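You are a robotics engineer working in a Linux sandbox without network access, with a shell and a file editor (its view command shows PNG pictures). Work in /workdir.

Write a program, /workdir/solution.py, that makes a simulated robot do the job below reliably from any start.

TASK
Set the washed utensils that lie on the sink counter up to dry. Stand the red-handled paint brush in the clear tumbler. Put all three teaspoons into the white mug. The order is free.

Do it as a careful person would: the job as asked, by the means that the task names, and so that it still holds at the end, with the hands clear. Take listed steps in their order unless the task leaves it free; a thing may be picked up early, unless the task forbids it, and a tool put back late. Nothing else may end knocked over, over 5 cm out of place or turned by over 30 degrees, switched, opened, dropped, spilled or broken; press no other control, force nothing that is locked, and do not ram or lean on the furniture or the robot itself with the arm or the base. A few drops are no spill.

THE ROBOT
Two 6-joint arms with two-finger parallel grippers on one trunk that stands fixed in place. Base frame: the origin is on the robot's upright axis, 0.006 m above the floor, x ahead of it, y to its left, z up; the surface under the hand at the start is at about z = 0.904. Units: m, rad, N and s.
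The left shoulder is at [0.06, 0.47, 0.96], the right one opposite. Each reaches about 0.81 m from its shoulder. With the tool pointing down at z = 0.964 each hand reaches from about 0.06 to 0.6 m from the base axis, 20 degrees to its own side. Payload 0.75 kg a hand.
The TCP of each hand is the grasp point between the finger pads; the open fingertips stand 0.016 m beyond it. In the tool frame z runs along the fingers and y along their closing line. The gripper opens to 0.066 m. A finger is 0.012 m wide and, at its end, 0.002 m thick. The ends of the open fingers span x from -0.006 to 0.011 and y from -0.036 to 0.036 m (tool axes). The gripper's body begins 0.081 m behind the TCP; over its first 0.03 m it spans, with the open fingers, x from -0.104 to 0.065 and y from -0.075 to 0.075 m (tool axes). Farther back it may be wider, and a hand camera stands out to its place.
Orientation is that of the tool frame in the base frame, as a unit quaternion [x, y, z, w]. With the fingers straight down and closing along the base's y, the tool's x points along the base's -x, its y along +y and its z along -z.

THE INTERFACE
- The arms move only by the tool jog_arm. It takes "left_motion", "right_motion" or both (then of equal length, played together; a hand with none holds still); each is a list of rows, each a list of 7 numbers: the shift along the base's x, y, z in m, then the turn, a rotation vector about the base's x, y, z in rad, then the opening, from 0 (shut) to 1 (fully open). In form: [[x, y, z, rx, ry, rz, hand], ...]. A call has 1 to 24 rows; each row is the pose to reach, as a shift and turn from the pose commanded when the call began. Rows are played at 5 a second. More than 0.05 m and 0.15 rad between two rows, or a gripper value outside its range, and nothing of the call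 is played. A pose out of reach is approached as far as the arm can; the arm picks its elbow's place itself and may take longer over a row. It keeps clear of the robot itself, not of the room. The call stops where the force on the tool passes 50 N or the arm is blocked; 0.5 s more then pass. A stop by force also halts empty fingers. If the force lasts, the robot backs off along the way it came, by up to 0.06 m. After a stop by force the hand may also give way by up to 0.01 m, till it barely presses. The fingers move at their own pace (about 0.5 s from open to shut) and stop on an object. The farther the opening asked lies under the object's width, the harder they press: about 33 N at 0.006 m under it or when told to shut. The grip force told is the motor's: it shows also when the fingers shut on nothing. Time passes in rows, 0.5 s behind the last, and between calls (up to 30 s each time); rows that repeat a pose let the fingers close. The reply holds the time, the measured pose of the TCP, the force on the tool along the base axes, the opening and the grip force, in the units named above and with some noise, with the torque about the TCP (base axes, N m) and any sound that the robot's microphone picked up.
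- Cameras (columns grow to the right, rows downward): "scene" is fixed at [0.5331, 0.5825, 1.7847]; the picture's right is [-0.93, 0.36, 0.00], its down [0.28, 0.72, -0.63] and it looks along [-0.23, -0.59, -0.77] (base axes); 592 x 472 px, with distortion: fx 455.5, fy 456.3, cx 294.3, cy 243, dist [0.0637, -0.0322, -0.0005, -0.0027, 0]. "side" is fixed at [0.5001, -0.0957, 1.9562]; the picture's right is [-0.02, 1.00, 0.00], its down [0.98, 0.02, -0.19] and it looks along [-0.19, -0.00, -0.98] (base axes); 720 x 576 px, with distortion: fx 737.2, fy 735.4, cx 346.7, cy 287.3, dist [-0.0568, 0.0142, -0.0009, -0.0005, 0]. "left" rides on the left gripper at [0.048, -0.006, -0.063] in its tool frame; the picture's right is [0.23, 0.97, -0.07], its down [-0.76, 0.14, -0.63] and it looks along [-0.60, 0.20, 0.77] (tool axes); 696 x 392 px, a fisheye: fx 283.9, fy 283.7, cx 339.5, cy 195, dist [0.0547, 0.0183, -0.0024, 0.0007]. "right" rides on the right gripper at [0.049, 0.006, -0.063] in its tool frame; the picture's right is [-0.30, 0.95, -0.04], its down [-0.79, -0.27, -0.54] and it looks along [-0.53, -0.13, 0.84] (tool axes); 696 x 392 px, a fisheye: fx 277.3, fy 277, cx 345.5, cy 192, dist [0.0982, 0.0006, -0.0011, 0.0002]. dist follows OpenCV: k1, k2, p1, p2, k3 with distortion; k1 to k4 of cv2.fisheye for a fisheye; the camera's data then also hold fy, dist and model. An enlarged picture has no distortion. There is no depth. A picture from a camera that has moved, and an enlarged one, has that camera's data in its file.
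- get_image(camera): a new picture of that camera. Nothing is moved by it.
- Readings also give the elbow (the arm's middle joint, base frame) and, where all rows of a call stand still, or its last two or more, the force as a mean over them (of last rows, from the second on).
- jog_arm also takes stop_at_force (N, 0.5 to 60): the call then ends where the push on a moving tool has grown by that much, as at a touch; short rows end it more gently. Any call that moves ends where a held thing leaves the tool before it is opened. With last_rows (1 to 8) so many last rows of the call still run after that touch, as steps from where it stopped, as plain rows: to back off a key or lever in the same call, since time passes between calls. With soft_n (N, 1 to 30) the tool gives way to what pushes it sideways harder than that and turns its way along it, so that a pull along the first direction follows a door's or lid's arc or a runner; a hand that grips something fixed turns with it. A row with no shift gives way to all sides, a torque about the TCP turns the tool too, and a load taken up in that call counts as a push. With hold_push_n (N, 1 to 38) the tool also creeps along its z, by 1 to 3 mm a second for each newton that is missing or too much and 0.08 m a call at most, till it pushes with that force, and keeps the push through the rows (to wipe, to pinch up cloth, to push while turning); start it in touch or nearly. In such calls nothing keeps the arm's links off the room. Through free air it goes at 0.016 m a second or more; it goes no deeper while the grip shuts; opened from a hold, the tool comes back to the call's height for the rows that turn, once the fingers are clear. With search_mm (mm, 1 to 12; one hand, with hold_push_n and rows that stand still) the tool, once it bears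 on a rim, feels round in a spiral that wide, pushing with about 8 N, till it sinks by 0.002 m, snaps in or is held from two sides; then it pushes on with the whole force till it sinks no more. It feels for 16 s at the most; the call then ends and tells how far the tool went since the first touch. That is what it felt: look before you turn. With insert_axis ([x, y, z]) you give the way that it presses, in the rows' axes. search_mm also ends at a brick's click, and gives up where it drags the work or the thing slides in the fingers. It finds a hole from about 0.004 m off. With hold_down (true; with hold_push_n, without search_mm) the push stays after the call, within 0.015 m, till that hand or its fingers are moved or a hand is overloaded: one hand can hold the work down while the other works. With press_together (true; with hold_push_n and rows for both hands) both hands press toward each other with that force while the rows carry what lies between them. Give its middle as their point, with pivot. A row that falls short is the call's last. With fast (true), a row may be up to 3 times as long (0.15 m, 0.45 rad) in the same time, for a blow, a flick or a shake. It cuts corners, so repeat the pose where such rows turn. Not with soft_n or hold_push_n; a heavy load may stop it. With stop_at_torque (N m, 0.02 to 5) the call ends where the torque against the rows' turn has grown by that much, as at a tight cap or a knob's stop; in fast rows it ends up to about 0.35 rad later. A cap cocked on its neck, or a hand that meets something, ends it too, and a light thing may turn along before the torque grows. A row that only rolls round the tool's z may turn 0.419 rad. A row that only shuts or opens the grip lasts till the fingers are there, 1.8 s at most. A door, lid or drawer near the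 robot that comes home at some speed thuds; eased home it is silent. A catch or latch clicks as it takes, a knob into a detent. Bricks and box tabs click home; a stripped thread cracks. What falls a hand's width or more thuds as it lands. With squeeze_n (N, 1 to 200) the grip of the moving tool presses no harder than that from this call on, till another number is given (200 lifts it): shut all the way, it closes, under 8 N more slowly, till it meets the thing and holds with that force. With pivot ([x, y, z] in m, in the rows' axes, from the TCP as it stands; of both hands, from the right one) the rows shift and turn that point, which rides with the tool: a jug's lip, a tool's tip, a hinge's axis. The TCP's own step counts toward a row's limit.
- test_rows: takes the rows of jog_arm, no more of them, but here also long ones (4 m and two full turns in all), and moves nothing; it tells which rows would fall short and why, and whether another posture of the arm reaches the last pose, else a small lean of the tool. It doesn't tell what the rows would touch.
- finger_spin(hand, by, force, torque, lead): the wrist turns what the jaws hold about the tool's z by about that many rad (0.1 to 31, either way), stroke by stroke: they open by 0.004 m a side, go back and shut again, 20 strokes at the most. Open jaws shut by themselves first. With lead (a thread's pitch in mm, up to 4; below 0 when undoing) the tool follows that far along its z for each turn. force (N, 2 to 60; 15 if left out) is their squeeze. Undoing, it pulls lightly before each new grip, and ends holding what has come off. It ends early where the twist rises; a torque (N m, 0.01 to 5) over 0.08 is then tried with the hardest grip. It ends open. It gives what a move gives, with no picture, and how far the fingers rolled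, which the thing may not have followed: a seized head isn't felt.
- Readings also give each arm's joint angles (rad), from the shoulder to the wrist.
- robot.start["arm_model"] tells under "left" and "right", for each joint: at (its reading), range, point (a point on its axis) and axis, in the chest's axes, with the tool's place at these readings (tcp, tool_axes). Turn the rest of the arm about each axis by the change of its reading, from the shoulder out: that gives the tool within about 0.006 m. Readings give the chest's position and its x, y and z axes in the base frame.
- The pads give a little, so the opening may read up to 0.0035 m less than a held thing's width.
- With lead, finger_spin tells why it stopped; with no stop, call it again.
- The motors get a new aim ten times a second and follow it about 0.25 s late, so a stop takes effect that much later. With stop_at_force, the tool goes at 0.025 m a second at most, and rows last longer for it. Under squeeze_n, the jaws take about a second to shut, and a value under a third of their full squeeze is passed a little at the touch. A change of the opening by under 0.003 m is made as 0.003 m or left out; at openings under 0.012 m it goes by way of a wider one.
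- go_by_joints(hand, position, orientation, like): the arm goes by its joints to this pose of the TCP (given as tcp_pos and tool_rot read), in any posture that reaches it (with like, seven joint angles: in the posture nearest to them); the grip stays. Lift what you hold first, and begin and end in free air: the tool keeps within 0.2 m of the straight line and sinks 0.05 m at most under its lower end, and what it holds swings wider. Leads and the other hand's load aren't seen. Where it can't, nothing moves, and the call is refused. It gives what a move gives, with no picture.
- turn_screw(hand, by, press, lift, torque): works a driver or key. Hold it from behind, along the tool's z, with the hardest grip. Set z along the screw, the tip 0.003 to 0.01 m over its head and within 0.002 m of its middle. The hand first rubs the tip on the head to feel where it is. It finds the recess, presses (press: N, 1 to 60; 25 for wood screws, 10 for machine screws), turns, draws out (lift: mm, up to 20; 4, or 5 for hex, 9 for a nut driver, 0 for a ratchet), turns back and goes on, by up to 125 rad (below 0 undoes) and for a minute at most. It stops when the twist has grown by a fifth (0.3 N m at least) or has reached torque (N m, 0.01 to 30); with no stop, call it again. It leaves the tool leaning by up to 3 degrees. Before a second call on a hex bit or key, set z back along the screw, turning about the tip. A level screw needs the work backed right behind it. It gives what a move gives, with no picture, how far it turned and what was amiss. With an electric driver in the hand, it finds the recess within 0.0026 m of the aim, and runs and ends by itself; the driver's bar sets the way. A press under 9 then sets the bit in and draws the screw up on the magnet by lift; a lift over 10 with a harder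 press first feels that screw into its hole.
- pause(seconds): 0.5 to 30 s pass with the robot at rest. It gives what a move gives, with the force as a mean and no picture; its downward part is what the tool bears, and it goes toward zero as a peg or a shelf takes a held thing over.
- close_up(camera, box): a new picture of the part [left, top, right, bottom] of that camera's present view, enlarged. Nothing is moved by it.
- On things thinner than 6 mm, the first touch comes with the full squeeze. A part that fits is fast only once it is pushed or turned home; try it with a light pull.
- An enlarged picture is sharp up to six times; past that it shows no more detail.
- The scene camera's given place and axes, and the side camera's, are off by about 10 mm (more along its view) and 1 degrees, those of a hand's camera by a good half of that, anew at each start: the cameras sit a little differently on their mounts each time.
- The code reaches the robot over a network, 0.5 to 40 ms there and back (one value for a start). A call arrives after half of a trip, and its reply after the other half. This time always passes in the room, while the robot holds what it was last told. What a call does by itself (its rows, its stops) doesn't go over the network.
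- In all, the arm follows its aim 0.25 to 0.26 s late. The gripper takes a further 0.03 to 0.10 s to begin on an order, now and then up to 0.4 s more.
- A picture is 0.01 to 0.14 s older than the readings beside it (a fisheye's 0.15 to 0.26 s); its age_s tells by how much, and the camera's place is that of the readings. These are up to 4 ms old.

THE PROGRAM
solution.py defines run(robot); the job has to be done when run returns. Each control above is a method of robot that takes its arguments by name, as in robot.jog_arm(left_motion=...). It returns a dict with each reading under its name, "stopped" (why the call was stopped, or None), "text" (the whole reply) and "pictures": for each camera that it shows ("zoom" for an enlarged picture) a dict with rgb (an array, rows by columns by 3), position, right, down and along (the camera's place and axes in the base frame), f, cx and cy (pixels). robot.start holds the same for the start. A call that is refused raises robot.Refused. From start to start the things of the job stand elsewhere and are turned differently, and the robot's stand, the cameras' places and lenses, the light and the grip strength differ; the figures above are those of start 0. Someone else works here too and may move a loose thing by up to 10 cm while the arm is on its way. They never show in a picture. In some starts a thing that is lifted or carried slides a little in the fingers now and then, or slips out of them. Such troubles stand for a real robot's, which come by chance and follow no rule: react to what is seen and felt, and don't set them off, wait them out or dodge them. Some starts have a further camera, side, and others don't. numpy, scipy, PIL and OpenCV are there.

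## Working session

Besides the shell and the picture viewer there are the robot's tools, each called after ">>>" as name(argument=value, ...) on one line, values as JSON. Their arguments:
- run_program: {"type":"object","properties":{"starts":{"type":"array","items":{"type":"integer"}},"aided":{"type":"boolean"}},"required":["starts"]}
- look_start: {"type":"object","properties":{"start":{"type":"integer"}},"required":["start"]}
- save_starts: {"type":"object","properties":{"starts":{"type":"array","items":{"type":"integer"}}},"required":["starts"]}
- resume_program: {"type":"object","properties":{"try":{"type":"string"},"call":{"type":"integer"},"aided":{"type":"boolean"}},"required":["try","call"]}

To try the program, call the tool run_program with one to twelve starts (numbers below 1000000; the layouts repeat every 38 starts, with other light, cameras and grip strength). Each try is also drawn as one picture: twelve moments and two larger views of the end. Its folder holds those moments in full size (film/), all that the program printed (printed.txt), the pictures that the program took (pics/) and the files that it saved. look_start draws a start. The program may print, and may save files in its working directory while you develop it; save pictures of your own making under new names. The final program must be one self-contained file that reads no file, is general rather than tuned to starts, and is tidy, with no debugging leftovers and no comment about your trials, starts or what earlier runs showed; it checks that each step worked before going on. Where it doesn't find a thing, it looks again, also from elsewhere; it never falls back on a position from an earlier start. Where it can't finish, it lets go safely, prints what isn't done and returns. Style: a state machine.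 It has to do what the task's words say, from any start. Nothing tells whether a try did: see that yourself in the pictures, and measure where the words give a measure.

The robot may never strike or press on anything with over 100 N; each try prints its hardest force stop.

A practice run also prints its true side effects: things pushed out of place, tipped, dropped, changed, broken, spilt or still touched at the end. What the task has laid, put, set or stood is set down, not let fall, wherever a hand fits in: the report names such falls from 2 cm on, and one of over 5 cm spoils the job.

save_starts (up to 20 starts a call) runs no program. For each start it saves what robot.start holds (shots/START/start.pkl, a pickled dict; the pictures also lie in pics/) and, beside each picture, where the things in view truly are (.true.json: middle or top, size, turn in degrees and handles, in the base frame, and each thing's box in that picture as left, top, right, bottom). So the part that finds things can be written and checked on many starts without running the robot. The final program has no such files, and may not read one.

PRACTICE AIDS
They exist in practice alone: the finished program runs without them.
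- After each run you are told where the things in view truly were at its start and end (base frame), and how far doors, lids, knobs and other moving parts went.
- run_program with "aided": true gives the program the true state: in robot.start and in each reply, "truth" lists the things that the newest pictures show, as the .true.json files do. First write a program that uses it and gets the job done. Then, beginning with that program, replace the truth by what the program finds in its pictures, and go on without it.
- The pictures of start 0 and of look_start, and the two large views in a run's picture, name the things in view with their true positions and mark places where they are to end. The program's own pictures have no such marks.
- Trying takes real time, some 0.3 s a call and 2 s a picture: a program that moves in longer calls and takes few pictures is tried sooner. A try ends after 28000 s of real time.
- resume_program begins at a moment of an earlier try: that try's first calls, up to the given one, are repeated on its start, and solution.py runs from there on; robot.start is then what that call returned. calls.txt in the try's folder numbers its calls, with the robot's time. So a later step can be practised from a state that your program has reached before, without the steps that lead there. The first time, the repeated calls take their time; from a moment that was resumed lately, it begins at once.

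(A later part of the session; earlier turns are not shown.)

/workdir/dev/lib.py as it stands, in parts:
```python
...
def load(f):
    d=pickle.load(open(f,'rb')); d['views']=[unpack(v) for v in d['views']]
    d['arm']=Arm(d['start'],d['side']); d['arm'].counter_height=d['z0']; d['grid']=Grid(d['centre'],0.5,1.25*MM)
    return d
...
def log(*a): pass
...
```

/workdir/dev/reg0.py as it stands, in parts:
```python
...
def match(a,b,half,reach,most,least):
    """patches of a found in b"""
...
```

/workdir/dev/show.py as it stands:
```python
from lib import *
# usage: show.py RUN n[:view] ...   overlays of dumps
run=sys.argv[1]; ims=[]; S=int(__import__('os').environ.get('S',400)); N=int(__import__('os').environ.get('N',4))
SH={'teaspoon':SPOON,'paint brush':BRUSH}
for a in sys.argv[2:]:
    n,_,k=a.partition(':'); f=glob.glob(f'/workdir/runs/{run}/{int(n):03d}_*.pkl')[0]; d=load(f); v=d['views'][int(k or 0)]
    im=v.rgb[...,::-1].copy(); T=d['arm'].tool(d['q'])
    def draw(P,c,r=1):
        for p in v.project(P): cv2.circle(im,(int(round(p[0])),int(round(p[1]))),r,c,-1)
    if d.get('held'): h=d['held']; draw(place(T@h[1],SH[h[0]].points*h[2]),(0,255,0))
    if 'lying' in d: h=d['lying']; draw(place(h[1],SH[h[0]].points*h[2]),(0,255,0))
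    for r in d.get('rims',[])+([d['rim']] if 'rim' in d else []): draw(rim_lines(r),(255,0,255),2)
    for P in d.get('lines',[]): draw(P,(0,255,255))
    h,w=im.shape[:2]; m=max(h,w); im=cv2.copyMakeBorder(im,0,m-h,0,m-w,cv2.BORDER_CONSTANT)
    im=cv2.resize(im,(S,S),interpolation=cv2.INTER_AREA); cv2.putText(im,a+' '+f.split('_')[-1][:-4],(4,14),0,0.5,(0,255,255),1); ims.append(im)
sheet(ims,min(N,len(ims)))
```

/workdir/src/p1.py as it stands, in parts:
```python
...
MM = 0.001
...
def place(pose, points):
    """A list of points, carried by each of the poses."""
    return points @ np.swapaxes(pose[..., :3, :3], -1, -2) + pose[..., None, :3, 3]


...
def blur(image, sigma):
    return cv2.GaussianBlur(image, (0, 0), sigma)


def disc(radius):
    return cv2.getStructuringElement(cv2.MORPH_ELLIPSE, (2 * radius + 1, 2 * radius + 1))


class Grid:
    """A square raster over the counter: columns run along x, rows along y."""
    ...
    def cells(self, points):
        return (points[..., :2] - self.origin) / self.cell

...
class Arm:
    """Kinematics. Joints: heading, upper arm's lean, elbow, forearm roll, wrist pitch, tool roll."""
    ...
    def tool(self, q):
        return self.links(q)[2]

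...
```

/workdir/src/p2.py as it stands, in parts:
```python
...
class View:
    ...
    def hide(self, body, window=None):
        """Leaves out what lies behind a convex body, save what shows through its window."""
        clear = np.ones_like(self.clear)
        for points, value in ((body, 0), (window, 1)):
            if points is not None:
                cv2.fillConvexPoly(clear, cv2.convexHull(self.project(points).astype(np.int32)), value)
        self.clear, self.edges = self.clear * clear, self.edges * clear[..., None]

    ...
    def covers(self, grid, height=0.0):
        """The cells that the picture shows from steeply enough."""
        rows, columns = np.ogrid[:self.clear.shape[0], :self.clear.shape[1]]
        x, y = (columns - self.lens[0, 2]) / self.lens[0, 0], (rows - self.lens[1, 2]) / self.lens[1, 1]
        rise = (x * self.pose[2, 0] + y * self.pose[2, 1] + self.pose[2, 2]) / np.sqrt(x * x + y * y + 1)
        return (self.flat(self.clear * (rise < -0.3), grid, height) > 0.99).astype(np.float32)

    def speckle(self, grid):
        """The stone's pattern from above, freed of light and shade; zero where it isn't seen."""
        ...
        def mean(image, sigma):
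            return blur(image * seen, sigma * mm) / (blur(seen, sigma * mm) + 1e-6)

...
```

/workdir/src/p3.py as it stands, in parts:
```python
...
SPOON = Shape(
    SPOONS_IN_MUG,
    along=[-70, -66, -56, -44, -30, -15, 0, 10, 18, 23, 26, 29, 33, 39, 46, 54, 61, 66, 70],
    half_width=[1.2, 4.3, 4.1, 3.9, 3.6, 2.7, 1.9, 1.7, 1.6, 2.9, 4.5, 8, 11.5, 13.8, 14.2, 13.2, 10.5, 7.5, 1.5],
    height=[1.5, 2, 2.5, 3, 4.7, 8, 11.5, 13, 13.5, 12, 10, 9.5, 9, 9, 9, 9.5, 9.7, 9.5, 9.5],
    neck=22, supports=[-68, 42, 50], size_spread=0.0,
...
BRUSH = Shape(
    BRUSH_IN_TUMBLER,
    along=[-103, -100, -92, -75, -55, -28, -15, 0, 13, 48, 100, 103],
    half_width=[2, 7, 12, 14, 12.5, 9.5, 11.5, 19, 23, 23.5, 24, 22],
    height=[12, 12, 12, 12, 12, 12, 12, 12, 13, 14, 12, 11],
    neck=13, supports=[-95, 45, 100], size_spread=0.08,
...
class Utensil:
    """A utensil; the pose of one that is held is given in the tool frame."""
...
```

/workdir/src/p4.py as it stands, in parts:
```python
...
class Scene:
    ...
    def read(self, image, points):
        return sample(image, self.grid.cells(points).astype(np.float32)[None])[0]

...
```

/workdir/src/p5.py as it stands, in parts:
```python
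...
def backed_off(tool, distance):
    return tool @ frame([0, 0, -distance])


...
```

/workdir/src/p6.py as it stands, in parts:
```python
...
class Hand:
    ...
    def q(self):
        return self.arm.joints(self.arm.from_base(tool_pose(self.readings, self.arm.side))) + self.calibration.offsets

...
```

```bash
cd /workdir/runs && cut -c1-230 021_start38/log.txt | head -34; echo; cut -c1-230 021_start40/log.txt | head -14; python3 - <<'E'
import pickle,glob,numpy as np
np.set_printoptions(precision=3,suppress=True,linewidth=200)
for r in sorted(glob.glob('021_*')):
    fs=sorted(glob.glob(r+'/*survey.pkl'))
    for f in (fs[0],fs[-1]):
        d=pickle.load(open(f,'rb')); z=[t['foot_top_z'][0] for t in d['start']['truth'] if t['name']=='tumbler']
        print(f[9:15],z,round(d['z0'],4),d['values'][1:13])
E
```

```text
    0 STATE LOCATE 0
    4 STATE SURVEY 2
   12   move 5 t 4.7 to [ 0.326 -0.107  0.232] err [-1.4  1.2 -4.5] dq [ 11  18  -9 -18  20   2] s 1.0 F [-1.1, -4.5, 0.9]
   16   move 7 t 7.1 to [0.278 0.033 0.221] err [ 0.5 -0.3  0.2] dq [-1 -4  7  0 -9 17] s 0.2 F [4.6, 10.5, 7.9]
   45   move 12 t 27.0 to [ 0.164 -0.515  0.203] err [ 0.3 -1.2  5.4] dq [-28 -12 -15  11   2 -19] s 1.0 F [-0.2, 8.1, -7.3]
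   59 CALL 15 jog_arm stopped in row 13 (right hand): the arm was blocked; the commanded pose is now the measured one []
   59 STATE RECOVER 15
   62   move 16 t 37.7 to [ 0.096 -0.472  0.174] err [-0.9 -3.   1.6] dq [-49 -13  -5  -1   1 -42] s 1.0 F [-1.7, -4.2, 0.7]
   62 STATE SURVEY 16
   76   move 20 t 45.5 to [ 0.398 -0.023  0.173] err [-144.4   66.6  -11.4] dq [318 -40 131 -87 -31 331] s 1.0 F [-5.3, -23.6, -7.3]
   84   move 23 t 51.6 to [ 0.257 -0.246  0.231] err [ 5.2  5.8 28.8] dq [ -67   52 -144  101   95  -88] s -1.0 F [8.3, 10.3, 10.8]
   95   move 26 t 59.5 to [ 0.175 -0.439  0.203] err [ 4.7 -2.8  3.8] dq [-135  -99   38   42 -139 -134] s -1.0 F [0.6, 3.5, 9.6]
   99   move 28 t 62.1 to [ 0.206 -0.182  0.234] err [-41.    8.7 -28.6] dq [ 191   27   76 -101   12  175] s 1.0 F [-3.9, -11.6, -9.9]
  102   move 30 t 64.0 to [ 0.215 -0.069  0.243] err [ 0.8 -2.8 -8.3] dq [  1 -10  44  -8 -20  24] s 1.0 F [-1.1, -13.6, -7.2]
  113   move 32 t 68.6 to [ 0.28  -0.055  0.241] err [8.6 3.5 4.6] dq [-10  17 -28  -9  -6   0] s -1.0 F [8.0, 15.7, 9.6]
  117   move 34 t 71.6 to [ 0.363 -0.095  0.231] err [-2.2 -3.1 -1.5] dq [-42  -6  22 101   6 -75] s 1.0 F [-14.4, -12.2, -12.7]
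  120   move 36 t 73.6 to [ 0.286 -0.169  0.228] err [ 5.4 -0.1 12.3] dq [ -9  27 -77  -5  55  16] s -1.0 F [12.0, 13.9, 9.3]
  131   move 39 t 82.8 to [ 0.169 -0.562  0.215] err [ -9.1 -15.3   8.6] dq [-54 107 -73  -9  65 -66] s 1.0 F [4.2, 1.4, 3.8]
  142 CALL 42 jog_arm None ['right hand out of reach, approached as far as the arm can: row 10 (row 10: joint 5 at its end (1 is at the shoulder); short by 0.002 m and 0.07 rad)']
  142 STATE RECOVER 42
  145   move 43 t 94.0 to [ 0.098 -0.419  0.251] err [-0.1 -5.1  1.1] dq [ 469   -8    8 -147   88  373] s 1.0 F [-0.2, -6.8, -7.0]
  145 STATE SURVEY 43
  151   move 46 t 97.2 to [ 0.216 -0.291  0.239] err [ 45.7 -20.1  -1.2] dq [-197  -13   30   -2 -130 -119] s 1.0 F [-7.0, -5.6, -8.2]
  156   move 48 t 102.1 to [ 0.222 -0.244  0.217] err [-6.2 -1.6 -8.4] dq [-203   22  -52  316   27 -226] s 1.0 F [6.0, 8.6, 7.9]
  162   move 50 t 106.3 to [ 0.162 -0.162  0.249] err [-14.7  -8.   -3.2] dq [ 175 -144  189 -217 -176  194] s 1.0 F [-1.7, -11.6, -10.3]
  164   move 52 t 108.1 to [ 0.214 -0.212  0.23 ] err [ 7.7 -0.2  2. ] dq [-10  16 -21 -20   9 -24] s 1.0 F [-4.9, -8.3, -9.5]
  167   move 54 t 109.8 to [ 0.218 -0.282  0.236] err [ 0.6  1.5 11.2] dq [ 13  10 -42 -18  28  12] s -1.0 F [3.6, 9.7, 9.8]
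  180   move 56 t 114.8 to [ 0.384 -0.12   0.204] err [  0.9  -6.4 -28.7] dq [ -75  -54  201  157 -122  -49] s 1.0 F [-17.8, -15.6, -11.3]
  184   move 58 t 116.6 to [ 0.39  -0.179  0.213] err [14.2  8.1 13. ] dq [ -20   79 -148   36   83  -31] s -1.0 F [17.5, 13.1, 10.5]
  191 CALL 60 jog_arm None ['right hand out of reach, approached as far as the arm can: row 23 (row 23: joint 5 at its end (1 is at the shoulder); short by 0.005 m and 0.035 rad)']
  191 STATE RECOVER 60
  193   move 61 t 124.7 to [ 0.079 -0.325  0.19 ] err [-0.1 -1.9 -6.7] dq [ 13   2  22 -13  -9 -38] s 1.0 F [-3.0, -7.9, -6.2]
  193 STATE SURVEY 61
  200   move 64 t 128.3 to [ 0.402 -0.211  0.237] err [-15.2  12.8 -14.6] dq [  42   98 -101    7  164   49] s 1.0 F [-11.8, -12.3, -10.2]

    0 STATE LOCATE 0
    3 STATE SURVEY 2
   12   move 5 t 5.9 to [0.253 0.084 0.225] err [ -0.2  -0.2 -11.1] dq [  6  10  13 -18   5  13] s 1.0 F [-7.3, -21.0, -12.0]
   21   move 8 t 12.7 to [ 0.239 -0.54   0.203] err [-1.7 -2.8 13. ] dq [-29 -14 -32  10  14 -22] s -1.0 F [5.2, -6.3, 9.6]
   35 CALL 11 jog_arm stopped in row 19 (right hand): the force on the tool passed its limit at 50 N (the readings are from after the stop); the commanded pose is now the measured one []
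   35 STATE RECOVER 11
   37   move 12 t 24.6 to [ 0.098 -0.398  0.206] err [-0.9  2.1 -1.1] dq [13 15  0 -1  3 18] s 0.8 F [5.5, -1.4, 4.4]
   37 STATE SURVEY 12
   46   move 15 t 28.9 to [ 0.241 -0.37   0.24 ] err [ 1.4  1.1 -2.1] dq [ 27  13   2 -30  10  18] s 1.0 F [-4.8, -5.1, -4.7]
   56   move 18 t 36.3 to [ 0.337 -0.026  0.186] err [-2.3  1.9 -4.4] dq [ -8 -13  29  35 -39 -14] s 1.0 F [2.9, 3.6, 8.0]
   60   move 20 t 38.5 to [ 0.276 -0.012  0.236] err [ 0.7 -0.  -7.5] dq [ 0 12  2 -3  9  5] s -0.2 F [-3.4, -7.0, -11.9]
   64   move 22 t 40.8 to [ 0.314 -0.046  0.184] err [-0.7  0.8  7.8] dq [  5 -21  13  -9 -23  10] s 1.0 F [2.3, 4.2, 7.6]
   74   move 24 t 46.8 to [ 0.415 -0.116  0.172] err [ 2.1  1.9 -1.8] dq [ 11  30 -41 -27  47  10] s -1.0 F [12.8, 17.4, 7.2]
   78   move 26 t 49.0 to [ 0.452 -0.12   0.217] err [ 0.7 -2.5 -1.3] dq [ -5  -8  18   1  -9 -10] s 1.0 F [-15.5, -11.0, -10.0]
38/001 [0.904] 0.9017 [-0.    -0.     0.006  0.041  0.034 -0.057 -0.006  0.001 -0.004 -0.003  0.012  0.007]
38/019 [0.904] 0.9024 [-0.     0.     0.006  0.041  0.034 -0.057 -0.006  0.001 -0.005 -0.003  0.012  0.007]
39/001 [0.915] 0.9167 [-0.    -0.004  0.002  0.051  0.01   0.07  -0.003  0.001 -0.003  0.002  0.006  0.006]
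39/056 [0.915] 0.916 [-0.    -0.005  0.004  0.05   0.007  0.071 -0.003  0.001 -0.003  0.002  0.006  0.006]
40/001 [0.91] 0.9146 [ 0.    -0.004  0.004 -0.002 -0.039 -0.024  0.003  0.005 -0.011  0.008 -0.    -0.002]
40/030 [0.91] 0.911 [ 0.     0.001 -0.001 -0.002 -0.038 -0.023  0.003  0.003 -0.01   0.006 -0.001 -0.003]
41/001 [0.901] 0.9033 [ 0.     0.    -0.005 -0.034  0.003  0.011  0.003 -0.005 -0.003 -0.005  0.001  0.001]
41/021 [0.901] 0.9037 [ 0.     0.001 -0.006 -0.034  0.003  0.01   0.003 -0.005 -0.003 -0.006  0.001  0.001]
42/001 [0.919] 0.9211 [ 0.     0.001 -0.004 -0.021  0.    -0.009  0.005  0.001 -0.002 -0.006 -0.006 -0.005]
42/031 [0.919] 0.9213 [ 0.    -0.    -0.004 -0.021  0.001 -0.009  0.005  0.    -0.002 -0.006 -0.006 -0.005]
45/001 [0.914] 0.9126 [-0.     0.006 -0.007  0.054 -0.03   0.007  0.005  0.007 -0.003  0.006  0.002  0.001]
45/031 [0.914] 0.9129 [-0.     0.002 -0.001  0.052 -0.03   0.008  0.004  0.007 -0.004  0.006  0.004  0.003]
46/001 [0.911] 0.9132 [-0.     0.007 -0.021 -0.006  0.023  0.022 -0.001 -0.    -0.006  0.006 -0.013 -0.007]
46/039 [0.911] 0.9146 [-0.     0.002 -0.011 -0.007  0.019  0.022 -0.001  0.    -0.006  0.006 -0.012 -0.007]
57/001 [0.919] 0.9207 [ 0.     0.006 -0.006 -0.056  0.031  0.032  0.002  0.    -0.011  0.008 -0.005 -0.003]
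57/031 [0.919] 0.9198 [ 0.     0.004 -0.001 -0.054  0.028  0.031  0.001 -0.    -0.01   0.008 -0.005 -0.003]
64/001 [0.905] 0.9075 [-0.     0.     0.     0.019 -0.062 -0.015  0.004 -0.001 -0.007 -0.003 -0.009 -0.008]
64/029 [0.905] 0.9063 [ 0.     0.002 -0.002  0.021 -0.061 -0.013  0.004 -0.002 -0.006 -0.004 -0.009 -0.008]
73/001 [0.917] 0.9176 [-0.    -0.003  0.008  0.007  0.015  0.062 -0.002  0.001  0.011 -0.    -0.01  -0.005]
73/036 [0.917] 0.9164 [-0.    -0.003  0.009  0.006  0.014  0.062 -0.002  0.001  0.011  0.    -0.009 -0.004]
```

View /workdir/runs/021_start38/film.png

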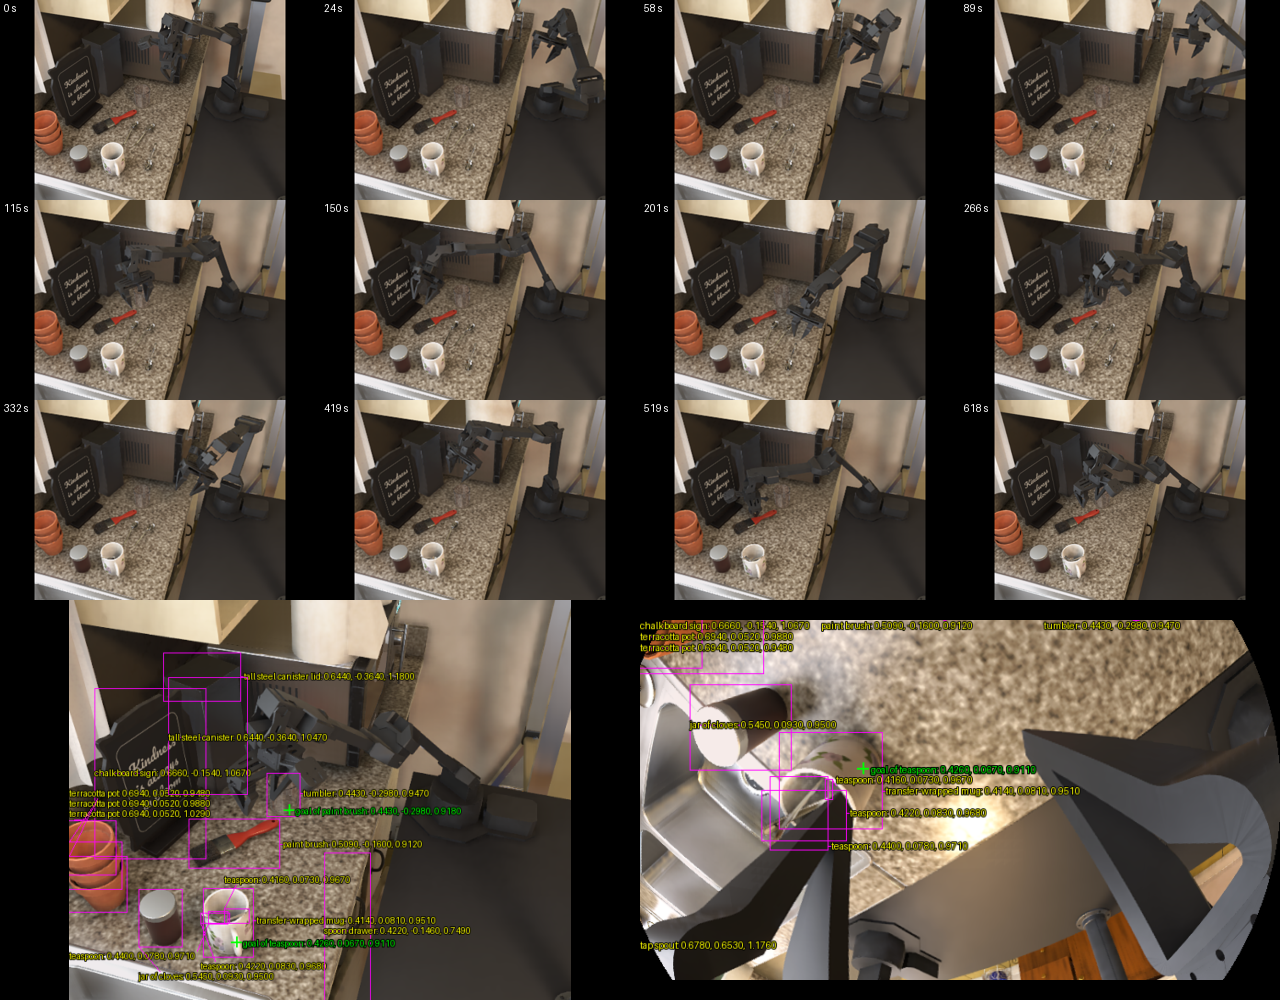

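```bash
cd /workdir/dev && cat lg.sh; grep -v ' rim ' ../runs/021_start46/log.txt | grep -B7 -A3 'force on the tool' | cut -c1-200; echo ======; W=200 ./lg.sh 021_start45 'rim|spoons' | tail -24
```

```text
#!/bin/bash
# usage: lg.sh RUN [grep -v pattern]
grep -Ev "${2:-  move|STATE}" /workdir/runs/$1/log.txt | sed -E 's/np\.float(32|64)\(([^)]*)\)/\2/g; s/array\(\[ */[/g; s/ *\]\)/]/g; s/  +/ /g; s/, /,/g; s/teaspoon/s/g; s/paint brush/b/g; s/tumbler/t/g; s/'"'"'//g' | cut -c1-${W:-170}
  289 hover 5 0.65 [0.6 1.1]
  289 STATE GRASP 52
  293   move 53 t 125.2 to [ 0.447 -0.194  0.039] err [-1.1  1.7  3.6] dq [ 3 -5 -6  4  5 -1] s 1.0 F [2.2, 3.1, 6.5]
  297   move 54 t 126.5 to [ 0.451 -0.2    0.025] err [1.5 0.3 5.7] dq [  3 -11   3 -14  -6   4] s 1.0 F [7.0, 10.4, 15.3]
  300   move 55 t 127.6 to [ 0.451 -0.2    0.025] err [ 0.9 -0.9  5.6] dq [  0 -10  -1  -7   4  -4] s 1.0 F [-7.0, -5.4, 10.2]
  303   move 56 t 128.7 to [ 0.451 -0.2    0.025] err [ 1.1 -1.   5.3] dq [ -1 -10   0  -5   1  -5] s 1.0 F [0.7, 3.7, 19.8]
  308   move 57 t 130.4 to [ 0.454 -0.205  0.015] err [-0.3  4.3 15.6] dq [  8 -21 -19  -1  18 -10] s 1.0 F [1.7, 10.8, 39.5]
  311 CALL 58 jog_arm stopped in row 4 (right hand): the force on the tool passed its limit at 50 N (the readings are from after the stop); the commanded pose is now the measured one []
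  311 STATE RECOVER 58
  316   move 59 t 133.6 to [ 0.445 -0.185  0.066] err [-0.   3.3  0.5] dq [  3  12 -22   4  14  -7] s -1.0 F [-1.1, -1.7, -9.4]
  316 STATE SURVEY 59
--
  825 hover 15 0.71 [-5.7 -1.3]
  825 STATE GRASP 148
  829   move 149 t 303.1 to [ 0.456 -0.2    0.039] err [-1.9  1.5 -0.7] dq [ 3  2 -3  5  5  4] s -1.0 F [16.2, 17.5, 0.6]
  834   move 150 t 304.5 to [ 0.46  -0.207  0.025] err [ 0.  -0.4  3.4] dq [ 2 -8  4 -6 -1 -1] s -0.5 F [13.6, 16.3, 4.7]
  842   move 151 t 306.6 to [ 0.463 -0.212  0.015] err [ 1.5  1.8 13.3] dq [  5 -20  -9 -11   6  -3] s 1.0 F [7.5, 14.3, 21.5]
  848   move 152 t 308.1 to [ 0.465 -0.21   0.015] err [ 1.2 -0.4 13.7] dq [  0 -23  -7  -7  10  -6] s 1.0 F [8.0, 14.4, 30.2]
  853   move 153 t 309.6 to [ 0.466 -0.21   0.015] err [ 3.5 -1.1 13.5] dq [ -1 -27   2 -16  -6  -6] s 1.0 F [7.4, 15.4, 41.3]
  858 CALL 154 jog_arm stopped in row 3 (right hand): the force on the tool passed its limit at 50 N (the readings are from after the stop); the commanded pose is now the measured one []
  858 STATE RECOVER 154
  864   move 155 t 312.6 to [ 0.457 -0.195  0.064] err [2.3 5.4 1.1] dq [  3  22 -41   5  20 -16] s -1.0 F [-1.6, -2.9, -8.4]
  864 STATE SURVEY 155
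======
 741 STATE SURVEY 253
 756 move 256 t 437.9 to [ 0.418 -0.166 0.235] err [0.6 1.4 3. ] dq [ -2 -11 9 6 -23 -38] s -1.0 F [12.1,14.8,10.3]
 759 move 258 t 440.3 to [ 0.556 -0.244 0.245] err [ 0.6 -1.3 -3.6] dq [ -1 17 -21 -4 24 11] s 1.0 F [-20.7,-9.7,-15.0]
 764 move 260 t 443.3 to [ 0.395 -0.449 0.216] err [-7.2 -2.7 3.2] dq [-17 -39 27 21 -18 -34] s -1.0 F [8.9,3.2,7.6]
 769 move 262 t 446.8 to [ 0.446 -0.358 0.23 ] err [ 2.2 3. -8.5] dq [ 19 16 7 -27 -5 37] s 1.0 F [-12.3,-3.7,-9.4]
 774 move 264 t 449.5 to [ 0.346 -0.152 0.243] err [0.7 3.2 0.1] dq [ 8 21 -33 -9 17 9] s 1.0 F [-12.0,-15.7,-15.7]
 778 move 266 t 451.9 to [ 0.485 -0.284 0.222] err [-3.2 -4.9 0.4] dq [ -6 -18 21 -5 -5 18] s -1.0 F [13.9,6.0,6.8]
 781 move 268 t 454.1 to [ 0.379 -0.104 0.235] err [-0.6 4.6 -4. ] dq [ 6 21 -21 2 14 -22] s 1.0 F [-10.8,-15.8,-12.4]
 792 survey 29 [(b,[0.705,-0.168])] [s,s] [(jar,[0.67 ,0.048]),(mug,[0.571,0.028]),(t,[0.558,-0.345])]
 792 STATE CHOOSE 269
 793 NOPLAN 30
 793 STATE SURVEY 269
 807 move 272 t 466.6 to [ 0.488 -0.261 0.225] err [-1.9 -3.6 2.3] dq [ -3 -21 23 -6 -18 24] s -1.0 F [16.7,6.5,8.1]
 812 move 274 t 469.6 to [ 0.372 -0.296 0.233] err [-1.9 -0.8 3.9] dq [ -5 -14 4 10 -6 -13] s -1.0 F [8.5,4.6,3.4]
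 816 move 276 t 472.2 to [ 0.421 -0.354 0.238] err [ 2.6 1.4 -6.2] dq [ -1 15 2 3 -2 -22] s 1.0 F [-12.6,-3.9,-10.0]
 819 move 278 t 474.2 to [ 0.519 -0.406 0.208] err [-0.1 2.8 1.2] dq [ -1 -7 0 20 -11 -23] s 1.0 F [1.0,2.3,7.0]
 823 move 280 t 476.9 to [ 0.509 -0.13 0.247] err [ 1.2 1.2 -6.7] dq [ 3 23 -22 -7 22 13] s 1.0 F [-16.2,-16.8,-15.9]
 827 move 282 t 479.9 to [ 0.329 -0.159 0.245] err [-1.2 -3.7 3.1] dq [ -5 -15 8 2 -1 17] s -1.0 F [9.9,8.6,6.7]
 831 move 284 t 482.1 to [ 0.452 -0.11 0.202] err [-3.6 2.3 -5.5] dq [ 4 1 11 12 -2 -25] s 1.0 F [-8.6,-12.8,-8.2]
 842 survey 31 [(b,[0.706,-0.168])] [s,s] [(jar,[0.67 ,0.049]),(mug,[0.571,0.031]),(t,[0.558,-0.346])]
 842 STATE CHOOSE 285
 842 NOPLAN 32
 842 STATE FINISH 285
 861 move 287 t 499.5 to [ 0.294 -0.198 0.282] err [3.8 0.5 4.7] dq [ 7 14 -37 -30 12 28] s -1.0 F [5.2,6.4,0.9]
```

```bash
cd /workdir/dev && W=170 ./lg.sh 021_start39 'rim|spoons|hover' | head -48
```

```text
 0 STATE LOCATE 0
 3 STATE SURVEY 2
 10 move 5 t 4.9 to [ 0.459 -0.141 0.241] err [ 0.4 0.6 -8.3] dq [ 8 18 -8 -20 17 8] s 1.0 F [-18.9,-13.0,-13.7]
 13 move 7 t 6.9 to [ 0.402 -0.077 0.248] err [-1. -0.2 -0.9] dq [ 2 -4 9 -2 -4 1] s -1.0 F [12.5,15.8,10.7]
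 19 move 9 t 10.9 to [ 0.427 -0.208 0.244] err [-0.7 0.1 1.1] dq [-12 -14 18 29 -21 -13] s -1.0 F [7.3,6.2,0.8]
 23 move 11 t 14.6 to [ 0.395 -0.301 0.227] err [ 1.2 -1.4 3. ] dq [ -6 20 -37 2 38 -7] s -1.0 F [12.6,8.0,6.3]
 28 move 13 t 17.2 to [ 0.454 -0.18 0.236] err [ 0.1 0.8 -2.6] dq [ 6 12 -10 -11 13 3] s 1.0 F [-14.0,-14.0,-11.4]
 35 move 15 t 21.6 to [ 0.428 -0.196 0.173] err [-2.8 1.2 1.2] dq [ 5 -9 8 2 -6 0] s -1.0 F [12.4,13.5,5.7]
 40 move 17 t 25.0 to [ 0.4 -0.094 0.224] err [ 0.8 -0.2 -2.3] dq [ -9 -4 9 20 -10 -10] s 1.0 F [-10.4,-18.6,-11.8]
 46 move 19 t 30.2 to [ 0.337 -0.048 0.203] err [ 2.8 1.6 -2.7] dq [ 8 -18 35 -31 -45 22] s 0.7 F [4.1,4.9,6.7]
 50 move 21 t 32.3 to [ 0.315 -0.126 0.236] err [-1.1 0.6 3.9] dq [ 3 8 -24 0 21 0] s -1.0 F [10.9,15.8,10.2]
 54 move 23 t 35.3 to [ 0.46 -0.09 0.203] err [-0.2 -2.1 -4.9] dq [ 1 -1 12 -11 1 7] s 1.0 F [-14.5,-11.3,-8.5]
 79 survey 1 [(b,[0.467,-0.151]),(s,[0.577,-0.103]),(s,[0.503,-0.032]),(s,[0.682,-0.086])] [] [(mug,[0.542,0.101]),(jar,[0.748,0.06]),(t,[0.604,-0.286])]
 79 STATE CHOOSE 24
 93 plans [(7.2,-6/-20/7,-30/10/0),(8.2,-5/-0/21,-30/10/0),(11.9,-30/-0/21,None)]
 93 STATE APPROACH 24
 115 move 26 t 58.6 to [ 0.501 -0.055 0.072] err [-3.1 -1.5 -2.2] dq [ 2 -32 66 -2 -33 -15] s 1.0 F [-24.5,-17.9,-8.4]
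 116 STATE GRASP 28
 118 move 29 t 60.2 to [ 0.502 -0.043 0.044] err [ 2.5 -0. 1.1] dq [-3 1 -4 2 -6 -2] s 1.0 F [-15.5,-13.2,-3.0]
 119 move 30 t 61.6 to [ 0.502 -0.037 0.029] err [-1.3 0.4 -0.7] dq [ 2 1 -1 0 4 8] s 1.0 F [2.7,1.6,5.4]
 121 move 31 t 63.1 to [ 0.502 -0.033 0.018] err [ 0.8 0.4 -1.1] dq [ 1 7 -11 -3 4 -3] s 1.0 F [-12.8,-11.1,0.2]
 127 shut 5.5 18.8 tip -1.0 off [1.1 0.4 1.4]
 130 move 35 t 69.1 to [ 0.502 -0.045 0.049] err [-0.6 -2.1 -7.3] dq [ -2 16 -10 -1 18 -3] s -1.0 F [0.4,1.1,-8.2]
 133 held 3 0.86 open 5.5 tip [ 56. 6. -18.] roll -4
 133 STATE SET_DOWN 37
 137 move 38 t 72.0 to [0.441 0.003 0.066] err [1. 1.2 4.2] dq [ 2 0 -14 -7 1 9] s -1.0 F [16.8,13.6,0.4]
 140 held 4 0.84 open 5.5 tip [ 4. 0. -1.] roll -7
 142 move 41 t 73.7 to [0.44 0.007 0.065] err [-0.8 0.1 5.1] dq [ 0 -11 6 5 -3 1] s 1.0 F [-19.3,-16.6,-5.2]
 144 move 42 t 75.0 to [0.438 0.016 0.052] err [ 0.5 -0.9 0.7] dq [-2 1 -4 2 6 -7] s 1.0 F [-9.9,-10.4,-1.9]
 147 move 43 t 76.5 to [0.436 0.022 0.042] err [-0.4 -0.3 0. ] dq [ 1 1 -4 -5 5 7] s 1.0 F [-13.2,-13.9,-0.6]
 154 move 45 t 80.4 to [ 0.445 -0.01 0.091] err [-1. 0.1 -5.5] dq [ 1 6 5 0 1 -6] s -1.0 F [-0.1,0.9,-8.0]
 155 laid 0.34 [2.2 8.3]
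 155 STATE SURVEY 46
 163 move 50 t 83.9 to [0.395 0.032 0.19 ] err [ 0.9 3. -4.3] dq [ 0 33 -50 5 32 -3] s -1.0 F [14.5,26.9,11.4]
 169 move 52 t 86.5 to [ 0.334 -0.03 0.21 ] err [-1.5 -0.1 4. ] dq [ 0 -19 22 5 -21 1] s -1.0 F [10.9,17.7,8.7]
 174 move 54 t 88.6 to [ 0.448 -0.176 0.237] err [-0.7 -2.5 -0.1] dq [ -7 -25 41 12 -27 -4] s 1.0 F [-17.7,-14.6,-16.1]
 179 move 56 t 90.8 to [ 0.454 -0.031 0.227] err [ 0.3 0.8 -2. ] dq [-3 8 -9 10 7 -3] s 1.0 F [-16.3,-18.5,-12.4]
 186 move 58 t 94.5 to [ 0.42 -0.186 0.221] err [0.7 0.7 4.3] dq [ -4 26 -56 9 46 -11] s -1.0 F [16.2,17.2,12.5]
 192 move 60 t 97.1 to [ 0.327 -0.236 0.216] err [-2.3 -0.2 6.1] dq [ 5 -12 -8 2 4 -8] s -1.0 F [7.3,13.0,5.9]
 197 move 62 t 99.4 to [ 0.406 -0.141 0.235] err [ 1.5 0.2 -7. ] dq [ 2 16 0 -12 9 4] s 1.0 F [-12.1,-15.9,-13.8]
 210 survey 5 [(b,[0.467,-0.15]),(s,[0.43 ,0.033]),(s,[0.578,-0.102]),(s,[0.683,-0.087])] [s] [(mug,[0.543,0.101]),(jar,[0.748,0.06]),(t,[0.605,-0.286])]
 210 STATE CHOOSE 63
 226 plans [(15.6,-6/-20/7,-22/10/7),(16.4,-6/-20/14,-22/10/7)]
 226 STATE APPROACH 63
 270 move 65 t 127.7 to [0.424 0.017 0.074] err [-0.7 -0.8 0.2] dq [ -2 -23 44 7 -33 10] s 1.0 F [-10.3,-12.2,-1.9]
 272 STATE GRASP 67
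 275 move 68 t 129.3 to [0.427 0.029 0.046] err [-0.3 -1.6 0.1] dq [ -2 -16 29 2 -18 -3] s 1.0 F [-13.9,-17.4,-2.9]
 277 move 69 t 130.7 to [0.428 0.034 0.031] err [ 0.8 -0.3 -1.8] dq [ -1 11 -16 -2 12 2] s 1.0 F [-16.3,-21.7,-3.5]
```

```bash
cd /workdir/dev && W=190 ./lg.sh 021_start46 'rim|spoons| move|STATE' | head -32; echo =====; W=150 ./lg.sh 021_start45 'rim|spoons| move|STATE' | tail -20;  echo =====; W=120 ./lg.sh 021_start39 'rim|spoons| move|STATE|hover|shut' | sed -n '7,40p'; S=380 N=4 python3 show.py 021_start46 5 5:1 15 15:1;  cp /tmp/a.jpg /tmp/b.jpg; S=380 N=4 python3 show.py 021_start39 2 3 3:1 5:1; python3 -c "
import cv2,numpy as np; cv2.imwrite('/tmp/a.jpg',np.vstack([cv2.imread('/tmp/b.jpg'),cv2.imread('/tmp/a.jpg')]))"
```

```text
 79 survey 1 [(b,[0.398,-0.228]),(s,[0.496,-0.17]),(s,[0.546,-0.193]),(s,[0.678,-0.273])] [s,b] [(jar,[0.661,0.015]),(mug,[0.519,-0.349]),(t,[0.467,0.002])]
 112 plans [(5.4,-12/-0/0,-23/30/0),(5.4,-6/-20/0,-23/30/0),(6.5,-30/-0/0,None)]
 145 hover 2 0.66 [ 1. -1.4]
 160 shut 6.0 13.5 tip 0.1 off [ 0.6 0.6 -0.2]
 165 held 3 0.74 open 6.0 tip [ 1. 0. -2.] roll 9
 205 held 4 0.64 open 6.0 tip [-2. 0. -2.] roll 2
 222 laid 0.65 [2.5 1.6]
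 242 plans [(2.7,-23/30/0,None),(9.0,-5/-0/0,-23/30/0),(9.4,-6/-20/0,-23/30/0)]
 289 hover 5 0.65 [0.6 1.1]
 311 CALL 58 jog_arm stopped in row 4 (right hand): the force on the tool passed its limit at 50 N (the readings are from after the stop); the commanded pose is now the measured one []
 331 CALL 63 jog_arm None [right hand out of reach,approached as far as the arm can: row 17 (row 17: the arm is stretched; short by 0.013 m and 0.0 rad)]
 392 survey 6 [(b,[0.451,-0.197]),(s,[0.545,-0.194]),(s,[0.677,-0.273]),(s,[0.477,-0.229])] [] [(jar,[0.661,0.014]),(mug,[0.518,-0.349]),(t,[0.468,0.])]
 409 plans [(7.2,-22/10/7,None),(9.1,-5/-0/7,-12/30/0),(14.1,-5/-10/-28,-12/30/0)]
 476 hover 7 0.67 [-0.8 1.2]
 493 shut 6.3 17.8 tip -1.3 off [ 1.6 -0.4 1.7]
 501 held 8 0.71 open 6.3 tip [-1. 1. -5.] roll -12
 503 carry None
 514 held 9 0.70 open 6.3 tip [-0. 0. 4.] roll 0
 541 laid 0.66 [3.1 2.5]
 557 plans [(2.5,-12/30/0,None),(12.8,-5/-0/0,-12/30/0),(18.1,-5/-10/-28,-12/30/0)]
 607 hover 10 0.65 [-0.2 0.3]
 630 shut 6.0 8.4 tip -0.6 off [ 0.6 -0.2 1.1]
 638 held 11 0.64 open 6.0 tip [ 1. 3. -1.] roll -14
 638 carry (1.7,[-0.425,-0.09 ,-0.9])
 658 held 12 0.63 open 6.0 tip [-0. -0. 1.] roll -14
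 676 bottom 13 0.006 [-2. -0. 3.]
 759 survey 14 [(b,[0.451,-0.197]),(s,[0.676,-0.273]),(s,[0.479,-0.227])] [s] [(jar,[0.659,0.014]),(mug,[0.519,-0.348]),(t,[0.467,-0.001])]
 765 plans [(9.2,-12/30/0,None),(9.5,-5/-10/-28,-12/30/0),(11.2,-12/-0/0,-12/30/0)]
 825 hover 15 0.71 [-5.7 -1.3]
 858 CALL 154 jog_arm stopped in row 3 (right hand): the force on the tool passed its limit at 50 N (the readings are from after the stop); the commanded pose is now the measured one []
 931 survey 16 [(b,[0.46 ,-0.203]),(s,[0.677,-0.273]),(s,[0.484,-0.224])] [s] [(mug,[0.52 ,-0.349]),(jar,[0.66 ,0.014]),(t,[0.467,-0.001])]
 938 plans [(9.5,-5/-10/-28,-12/30/0),(9.6,-23/20/-7,None),(12.2,-22/-0/-7,-12/30/0)]
=====
 457 held 18 0.74 open 6.3 tip [ 0. 0. -0.] roll -1
 468 bottom 19 0.0063 [-1. 1. -1.]
 515 survey 20 [(b,[0.693,-0.175])] [s,s] [(jar,[0.67,0.05]),(mug,[0.569,0.031]),(t,[0.559,-0.345])]
 515 plans [(13.4,-28/0/-35,28/-20/0)]
 532 hover 21 0.67 [-1.6 -2.7]
 544 shut 13.0 19.9 tip 2.7 off [-1.1 -0.6 -0.8]
 546 CALL 185 jog_arm stopped in row 5 (right hand): the held thing left the tool; the commanded pose is now the measured one []
 550 held 22 0.61 open 0.0 tip [ 8. -3. -27.] roll -63
 598 survey 23 [(b,[0.697,-0.173])] [s,s,s] [(jar,[0.669,0.049]),(mug,[0.57 ,0.028]),(t,[0.558,-0.347])]
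 599 plans [(17.5,-28/0/-35,28/-20/0)]
 618 hover 24 0.70 [0.6 0. ]
 634 CALL 219 jog_arm stopped in row 2 (right hand): the held thing left the tool; the commanded pose is now the measured one []
 683 survey 25 [(b,[0.705,-0.167])] [s,s] [(mug,[0.572,0.029]),(t,[0.559,-0.347]),(jar,[0.67,0.05])]
 683 NOPLAN 26
 741 survey 27 [(b,[0.705,-0.168])] [s,s,s] [(jar,[0.669,0.049]),(mug,[0.573,0.03]),(t,[0.559,-0.346])]
 741 NOPLAN 28
 792 survey 29 [(b,[0.705,-0.168])] [s,s] [(jar,[0.67 ,0.048]),(mug,[0.571,0.028]),(t,[0.558,-0.345])]
 793 NOPLAN 30
 842 survey 31 [(b,[0.706,-0.168])] [s,s] [(jar,[0.67 ,0.049]),(mug,[0.571,0.031]),(t,[0.558,-0.346])]
 842 NOPLAN 32
=====
 226 plans [(15.6,-6/-20/7,-22/10/7),(16.4,-6/-20/14,-22/10/7)]
 293 held 7 0.74 open 5.5 tip [ 1. -1. -1.] roll 7
 300 held 8 0.78 open 5.5 tip [ 1. -0. 1.] roll 2
 314 laid 0.64 [-0.1 1.8]
 331 plans [(8.5,-22/10/7,None),(18.8,-5/-0/0,-22/10/7),(20.4,-6/-20/14,-22/10/7)]
 384 held 10 0.67 open 6.1 tip [-1. 3. -2.] roll -7
 385 carry None
 390 held 11 0.57 open 6.1 tip [-2. -0. 1.] roll -6
 406 laid 0.68 [0.6 0.2]
 425 plans [(8.5,-22/10/7,None),(22.8,-5/-0/0,-22/10/7),(24.4,-6/-20/14,-22/10/7)]
 477 held 13 0.70 open 6.1 tip [-1. 2. -2.] roll -9
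 477 carry None
 482 held 14 0.65 open 6.1 tip [ 2. -0. 1.] roll -7
 497 laid 0.70 [-0.9 0.3]
 513 plans [(8.5,-22/10/7,None),(26.8,-5/-0/0,-22/10/7),(28.4,-6/-20/14,-22/10/7)]
 560 held 16 0.66 open 6.1 tip [-3. 3. -2.] roll -7
 560 carry None
 565 held 17 0.64 open 6.1 tip [1. 0. 1.] roll -6
 580 laid 0.69 [ 1.3 -2.9]
 605 plans [(8.5,-22/10/7,None),(30.8,-5/-0/0,-22/10/7),(32.4,-6/-20/14,-22/10/7)]
 657 held 19 0.61 open 6.1 tip [-2. 2. 1.] roll -3
 657 carry None
 663 held 20 0.64 open 6.1 tip [ 0. -1. 0.] roll -9
 678 laid 0.70 [ 0.5 -2.1]
 694 plans [(8.5,-22/10/7,None),(34.8,-5/-0/0,-22/10/7),(36.4,-6/-20/14,-22/10/7)]
 743 held 22 0.66 open 6.4 tip [-1. -0. -0.] roll 1
 743 carry None
 749 held 23 0.65 open 6.4 tip [-0. 1. -1.] roll -1
 764 laid 0.63 [-3.1 1. ]
 783 plans [(8.5,-22/10/7,None),(38.8,-5/-0/0,-22/10/7),(40.4,-6/-20/14,-22/10/7)]
 842 held 25 0.68 open 6.1 tip [ 7. -0. -14.] roll 13
 842 carry (7.8,[0.003,-0.03 ,-1.])
 855 held 26 0.55 open 6.1 tip [ 1. -1. 4.] roll 9
 868 bottom 27 0.0061 [ 0. -1. 1.]
```

View /tmp/a.jpg

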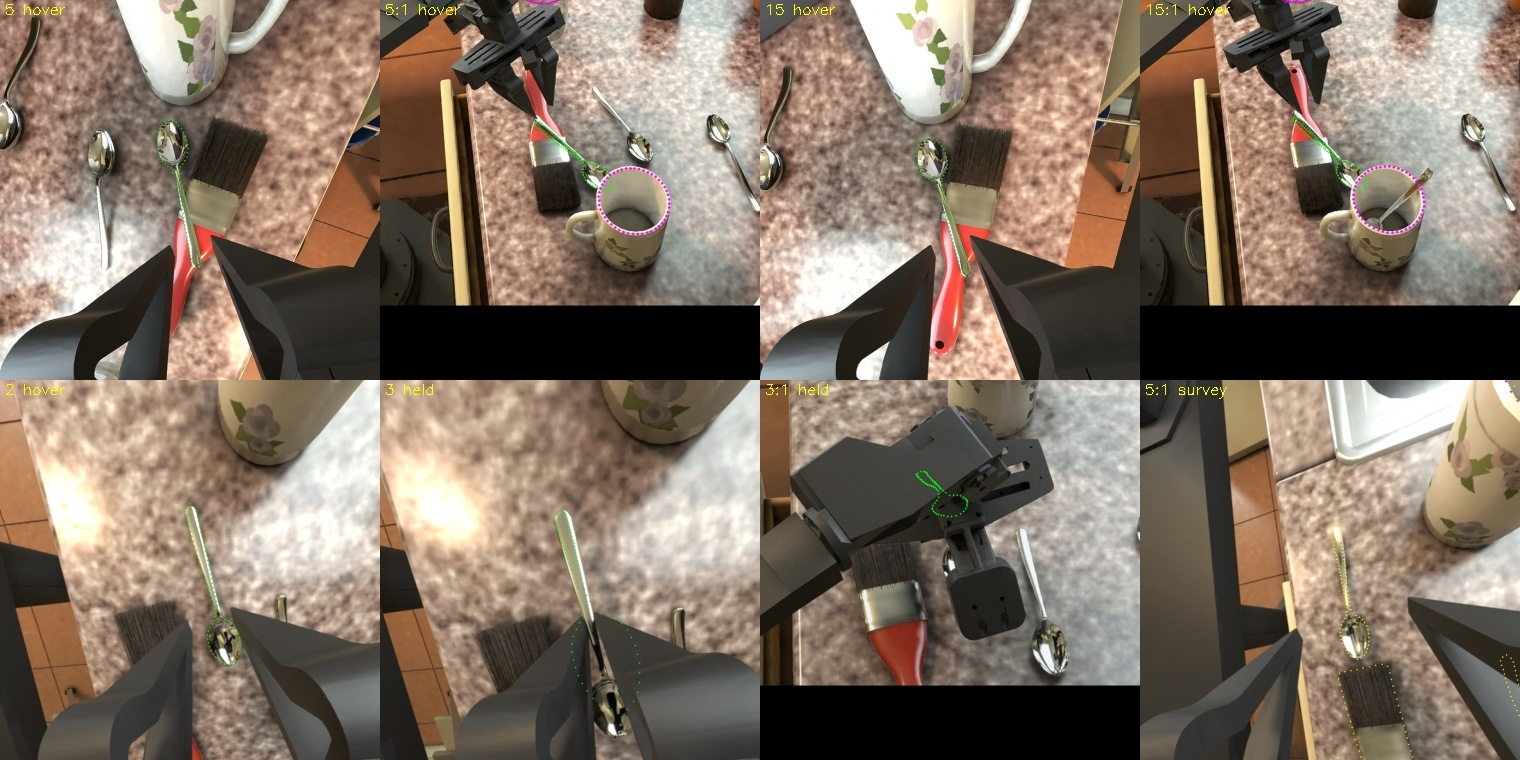

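```bash
cd /workdir/dev && cat > t31.py <<'E'
from lib import *
import re
R=[]
for f in glob.glob('/workdir/runs/01[568]_*/*_[hb]*.pkl'):
    d=pickle.load(open(f,'rb')); a=Arm(d['start'],d['side']); q=d['q']; R.append(a.upper*np.sin(q[1])+a.fore*np.sin(q[1]+q[2]))
print('wrist radius',np.sort(R)[:12],a.upper,a.fore,a.hand,a.shoulder,np.array(d['start']['arm_model']['right']['range']))
E=[]
for f in glob.glob('/workdir/runs/0[12][0-8]_*/log.txt'):
    if int(f.split('/')[3][:3])<14: continue
    for blk in open(f).read().split('STATE GRASP')[1:]:
        blk=blk.split('shut')[0].split('STATE')[0]; m=[(np.array(a.split(),float),np.array(b.split(),float)) for a,b in re.findall(r'to \[(.*?)\] err \[(.*?)\]',blk)]
        k=next((i for i in range(2,len(m)) if m[i][0][2]<m[1][0][2]-0.005),None)
        if k: E.append(m[k][1][2])
print(len(E),np.sort(E)[-12:])
E
python3 t31.py
cat > t32.py <<'E'
from lib import *
import re
# is the set-down spot still bare?
for lf in sorted(glob.glob('/workdir/runs/021_*/log.txt')+glob.glob('/workdir/runs/018_*/log.txt')):
    run=lf[:-8]; last=None; st=None
    for l in open(lf):
        if 'STATE' in l: st=l.split()[2]
        m=re.match(r'\s*\d+ (survey|held) (\d+)',l)
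        if m and m[1]=='survey': last=int(m[2])
        if m and m[1]=='held' and st=='SET_DOWN':
            d=load(f'{run}/{int(m[2]):03d}_held.pkl'); s=load(f'{run}/{last:03d}_survey.pkl'); h=d['held']; T=d['arm'].tool(d['q'])
            u=Utensil(SPOON if h[0]=='teaspoon' else BRUSH,h[1],h[2]); line=place(backed_off(T,-0.035),u.points)*[1,1,0]
            g=Grid(line.mean(0),0.15,1.25*MM); ref=sum(v.speckle(g) for v in s['views']); best=np.full((g.size,g.size),-1.0); 
            loc=lambda a,b: blur(a*b,3.2)
            for v in d['views']:
                for part in (u.shape.handle,u.shape.head): v.hide(place(T@u.pose,part*u.size))
                p=v.speckle(g); a=loc(p,ref)/np.sqrt((loc(p,p)+.1)*(loc(ref,ref)+.1)); best=np.maximum(best,np.where(cv2.erode(v.covers(g),disc(3))>0,a,-1))
            reg=np.zeros(best.shape,np.uint8); cv2.fillPoly(reg,[np.round(g.cells(line)).astype(np.int32)],1); reg=cv2.dilate(reg,disc(5))>0; b=best[reg]
            print(run[14:],m[2],h[0][0],f'seen {(b>-1).mean():.2f}',[round(float(((b>-1)&(b<t)).mean()),2) for t in (.2,.3,.4,.5)])
E
OMP_NUM_THREADS=1 python3 t32.py | sort -t, -k3 -r | head -16
```

```text
wrist radius [0.186 0.209 0.21  0.214 0.216 0.247 0.252 0.258 0.259 0.262 0.265 0.266] 0.30583134240950516 0.3000326148937812 0.1997105405330425 [ 0.06  -0.47   0.056] [[-3.054  3.054]
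 [-1.815  1.222]
 [ 0.     0.   ]
 [ 0.035  3.107]
 [-3.054  3.054]
 [-1.833  2.199]
 [-3.054  3.054]]
324 [ 4.3  4.5  4.7  4.7  4.7  4.8  5.5  6.4  6.6  6.6 13.3 15.6]
021_start73 24 p seen 0.73 [0.36, 0.44, 0.53, 0.6]
021_start46 4 t seen 0.92 [0.27, 0.36, 0.45, 0.55]
021_start64 14 t seen 1.00 [0.16, 0.18, 0.22, 0.34]
021_start57 4 t seen 0.90 [0.18, 0.2, 0.22, 0.24]
018_start28 4 t seen 0.78 [0.15, 0.17, 0.19, 0.21]
021_start73 30 p seen 1.00 [0.1, 0.13, 0.17, 0.21]
018_start29 9 t seen 0.64 [0.1, 0.13, 0.15, 0.17]
021_start46 9 t seen 0.48 [0.1, 0.12, 0.14, 0.18]
021_start39 31 t seen 0.14 [0.02, 0.05, 0.07, 0.08]
021_start40 4 t seen 1.00 [0.03, 0.05, 0.06, 0.08]
021_start42 12 t seen 0.98 [0.01, 0.02, 0.05, 0.08]
018_start32 4 t seen 0.89 [0.02, 0.03, 0.05, 0.06]
021_start39 4 t seen 0.27 [0.0, 0.02, 0.04, 0.07]
018_start0 19 p seen 0.75 [0.01, 0.02, 0.03, 0.04]
021_start39 35 t seen 0.93 [0.01, 0.01, 0.02, 0.04]
021_start39 8 t seen 0.19 [0.01, 0.01, 0.02, 0.02]
```

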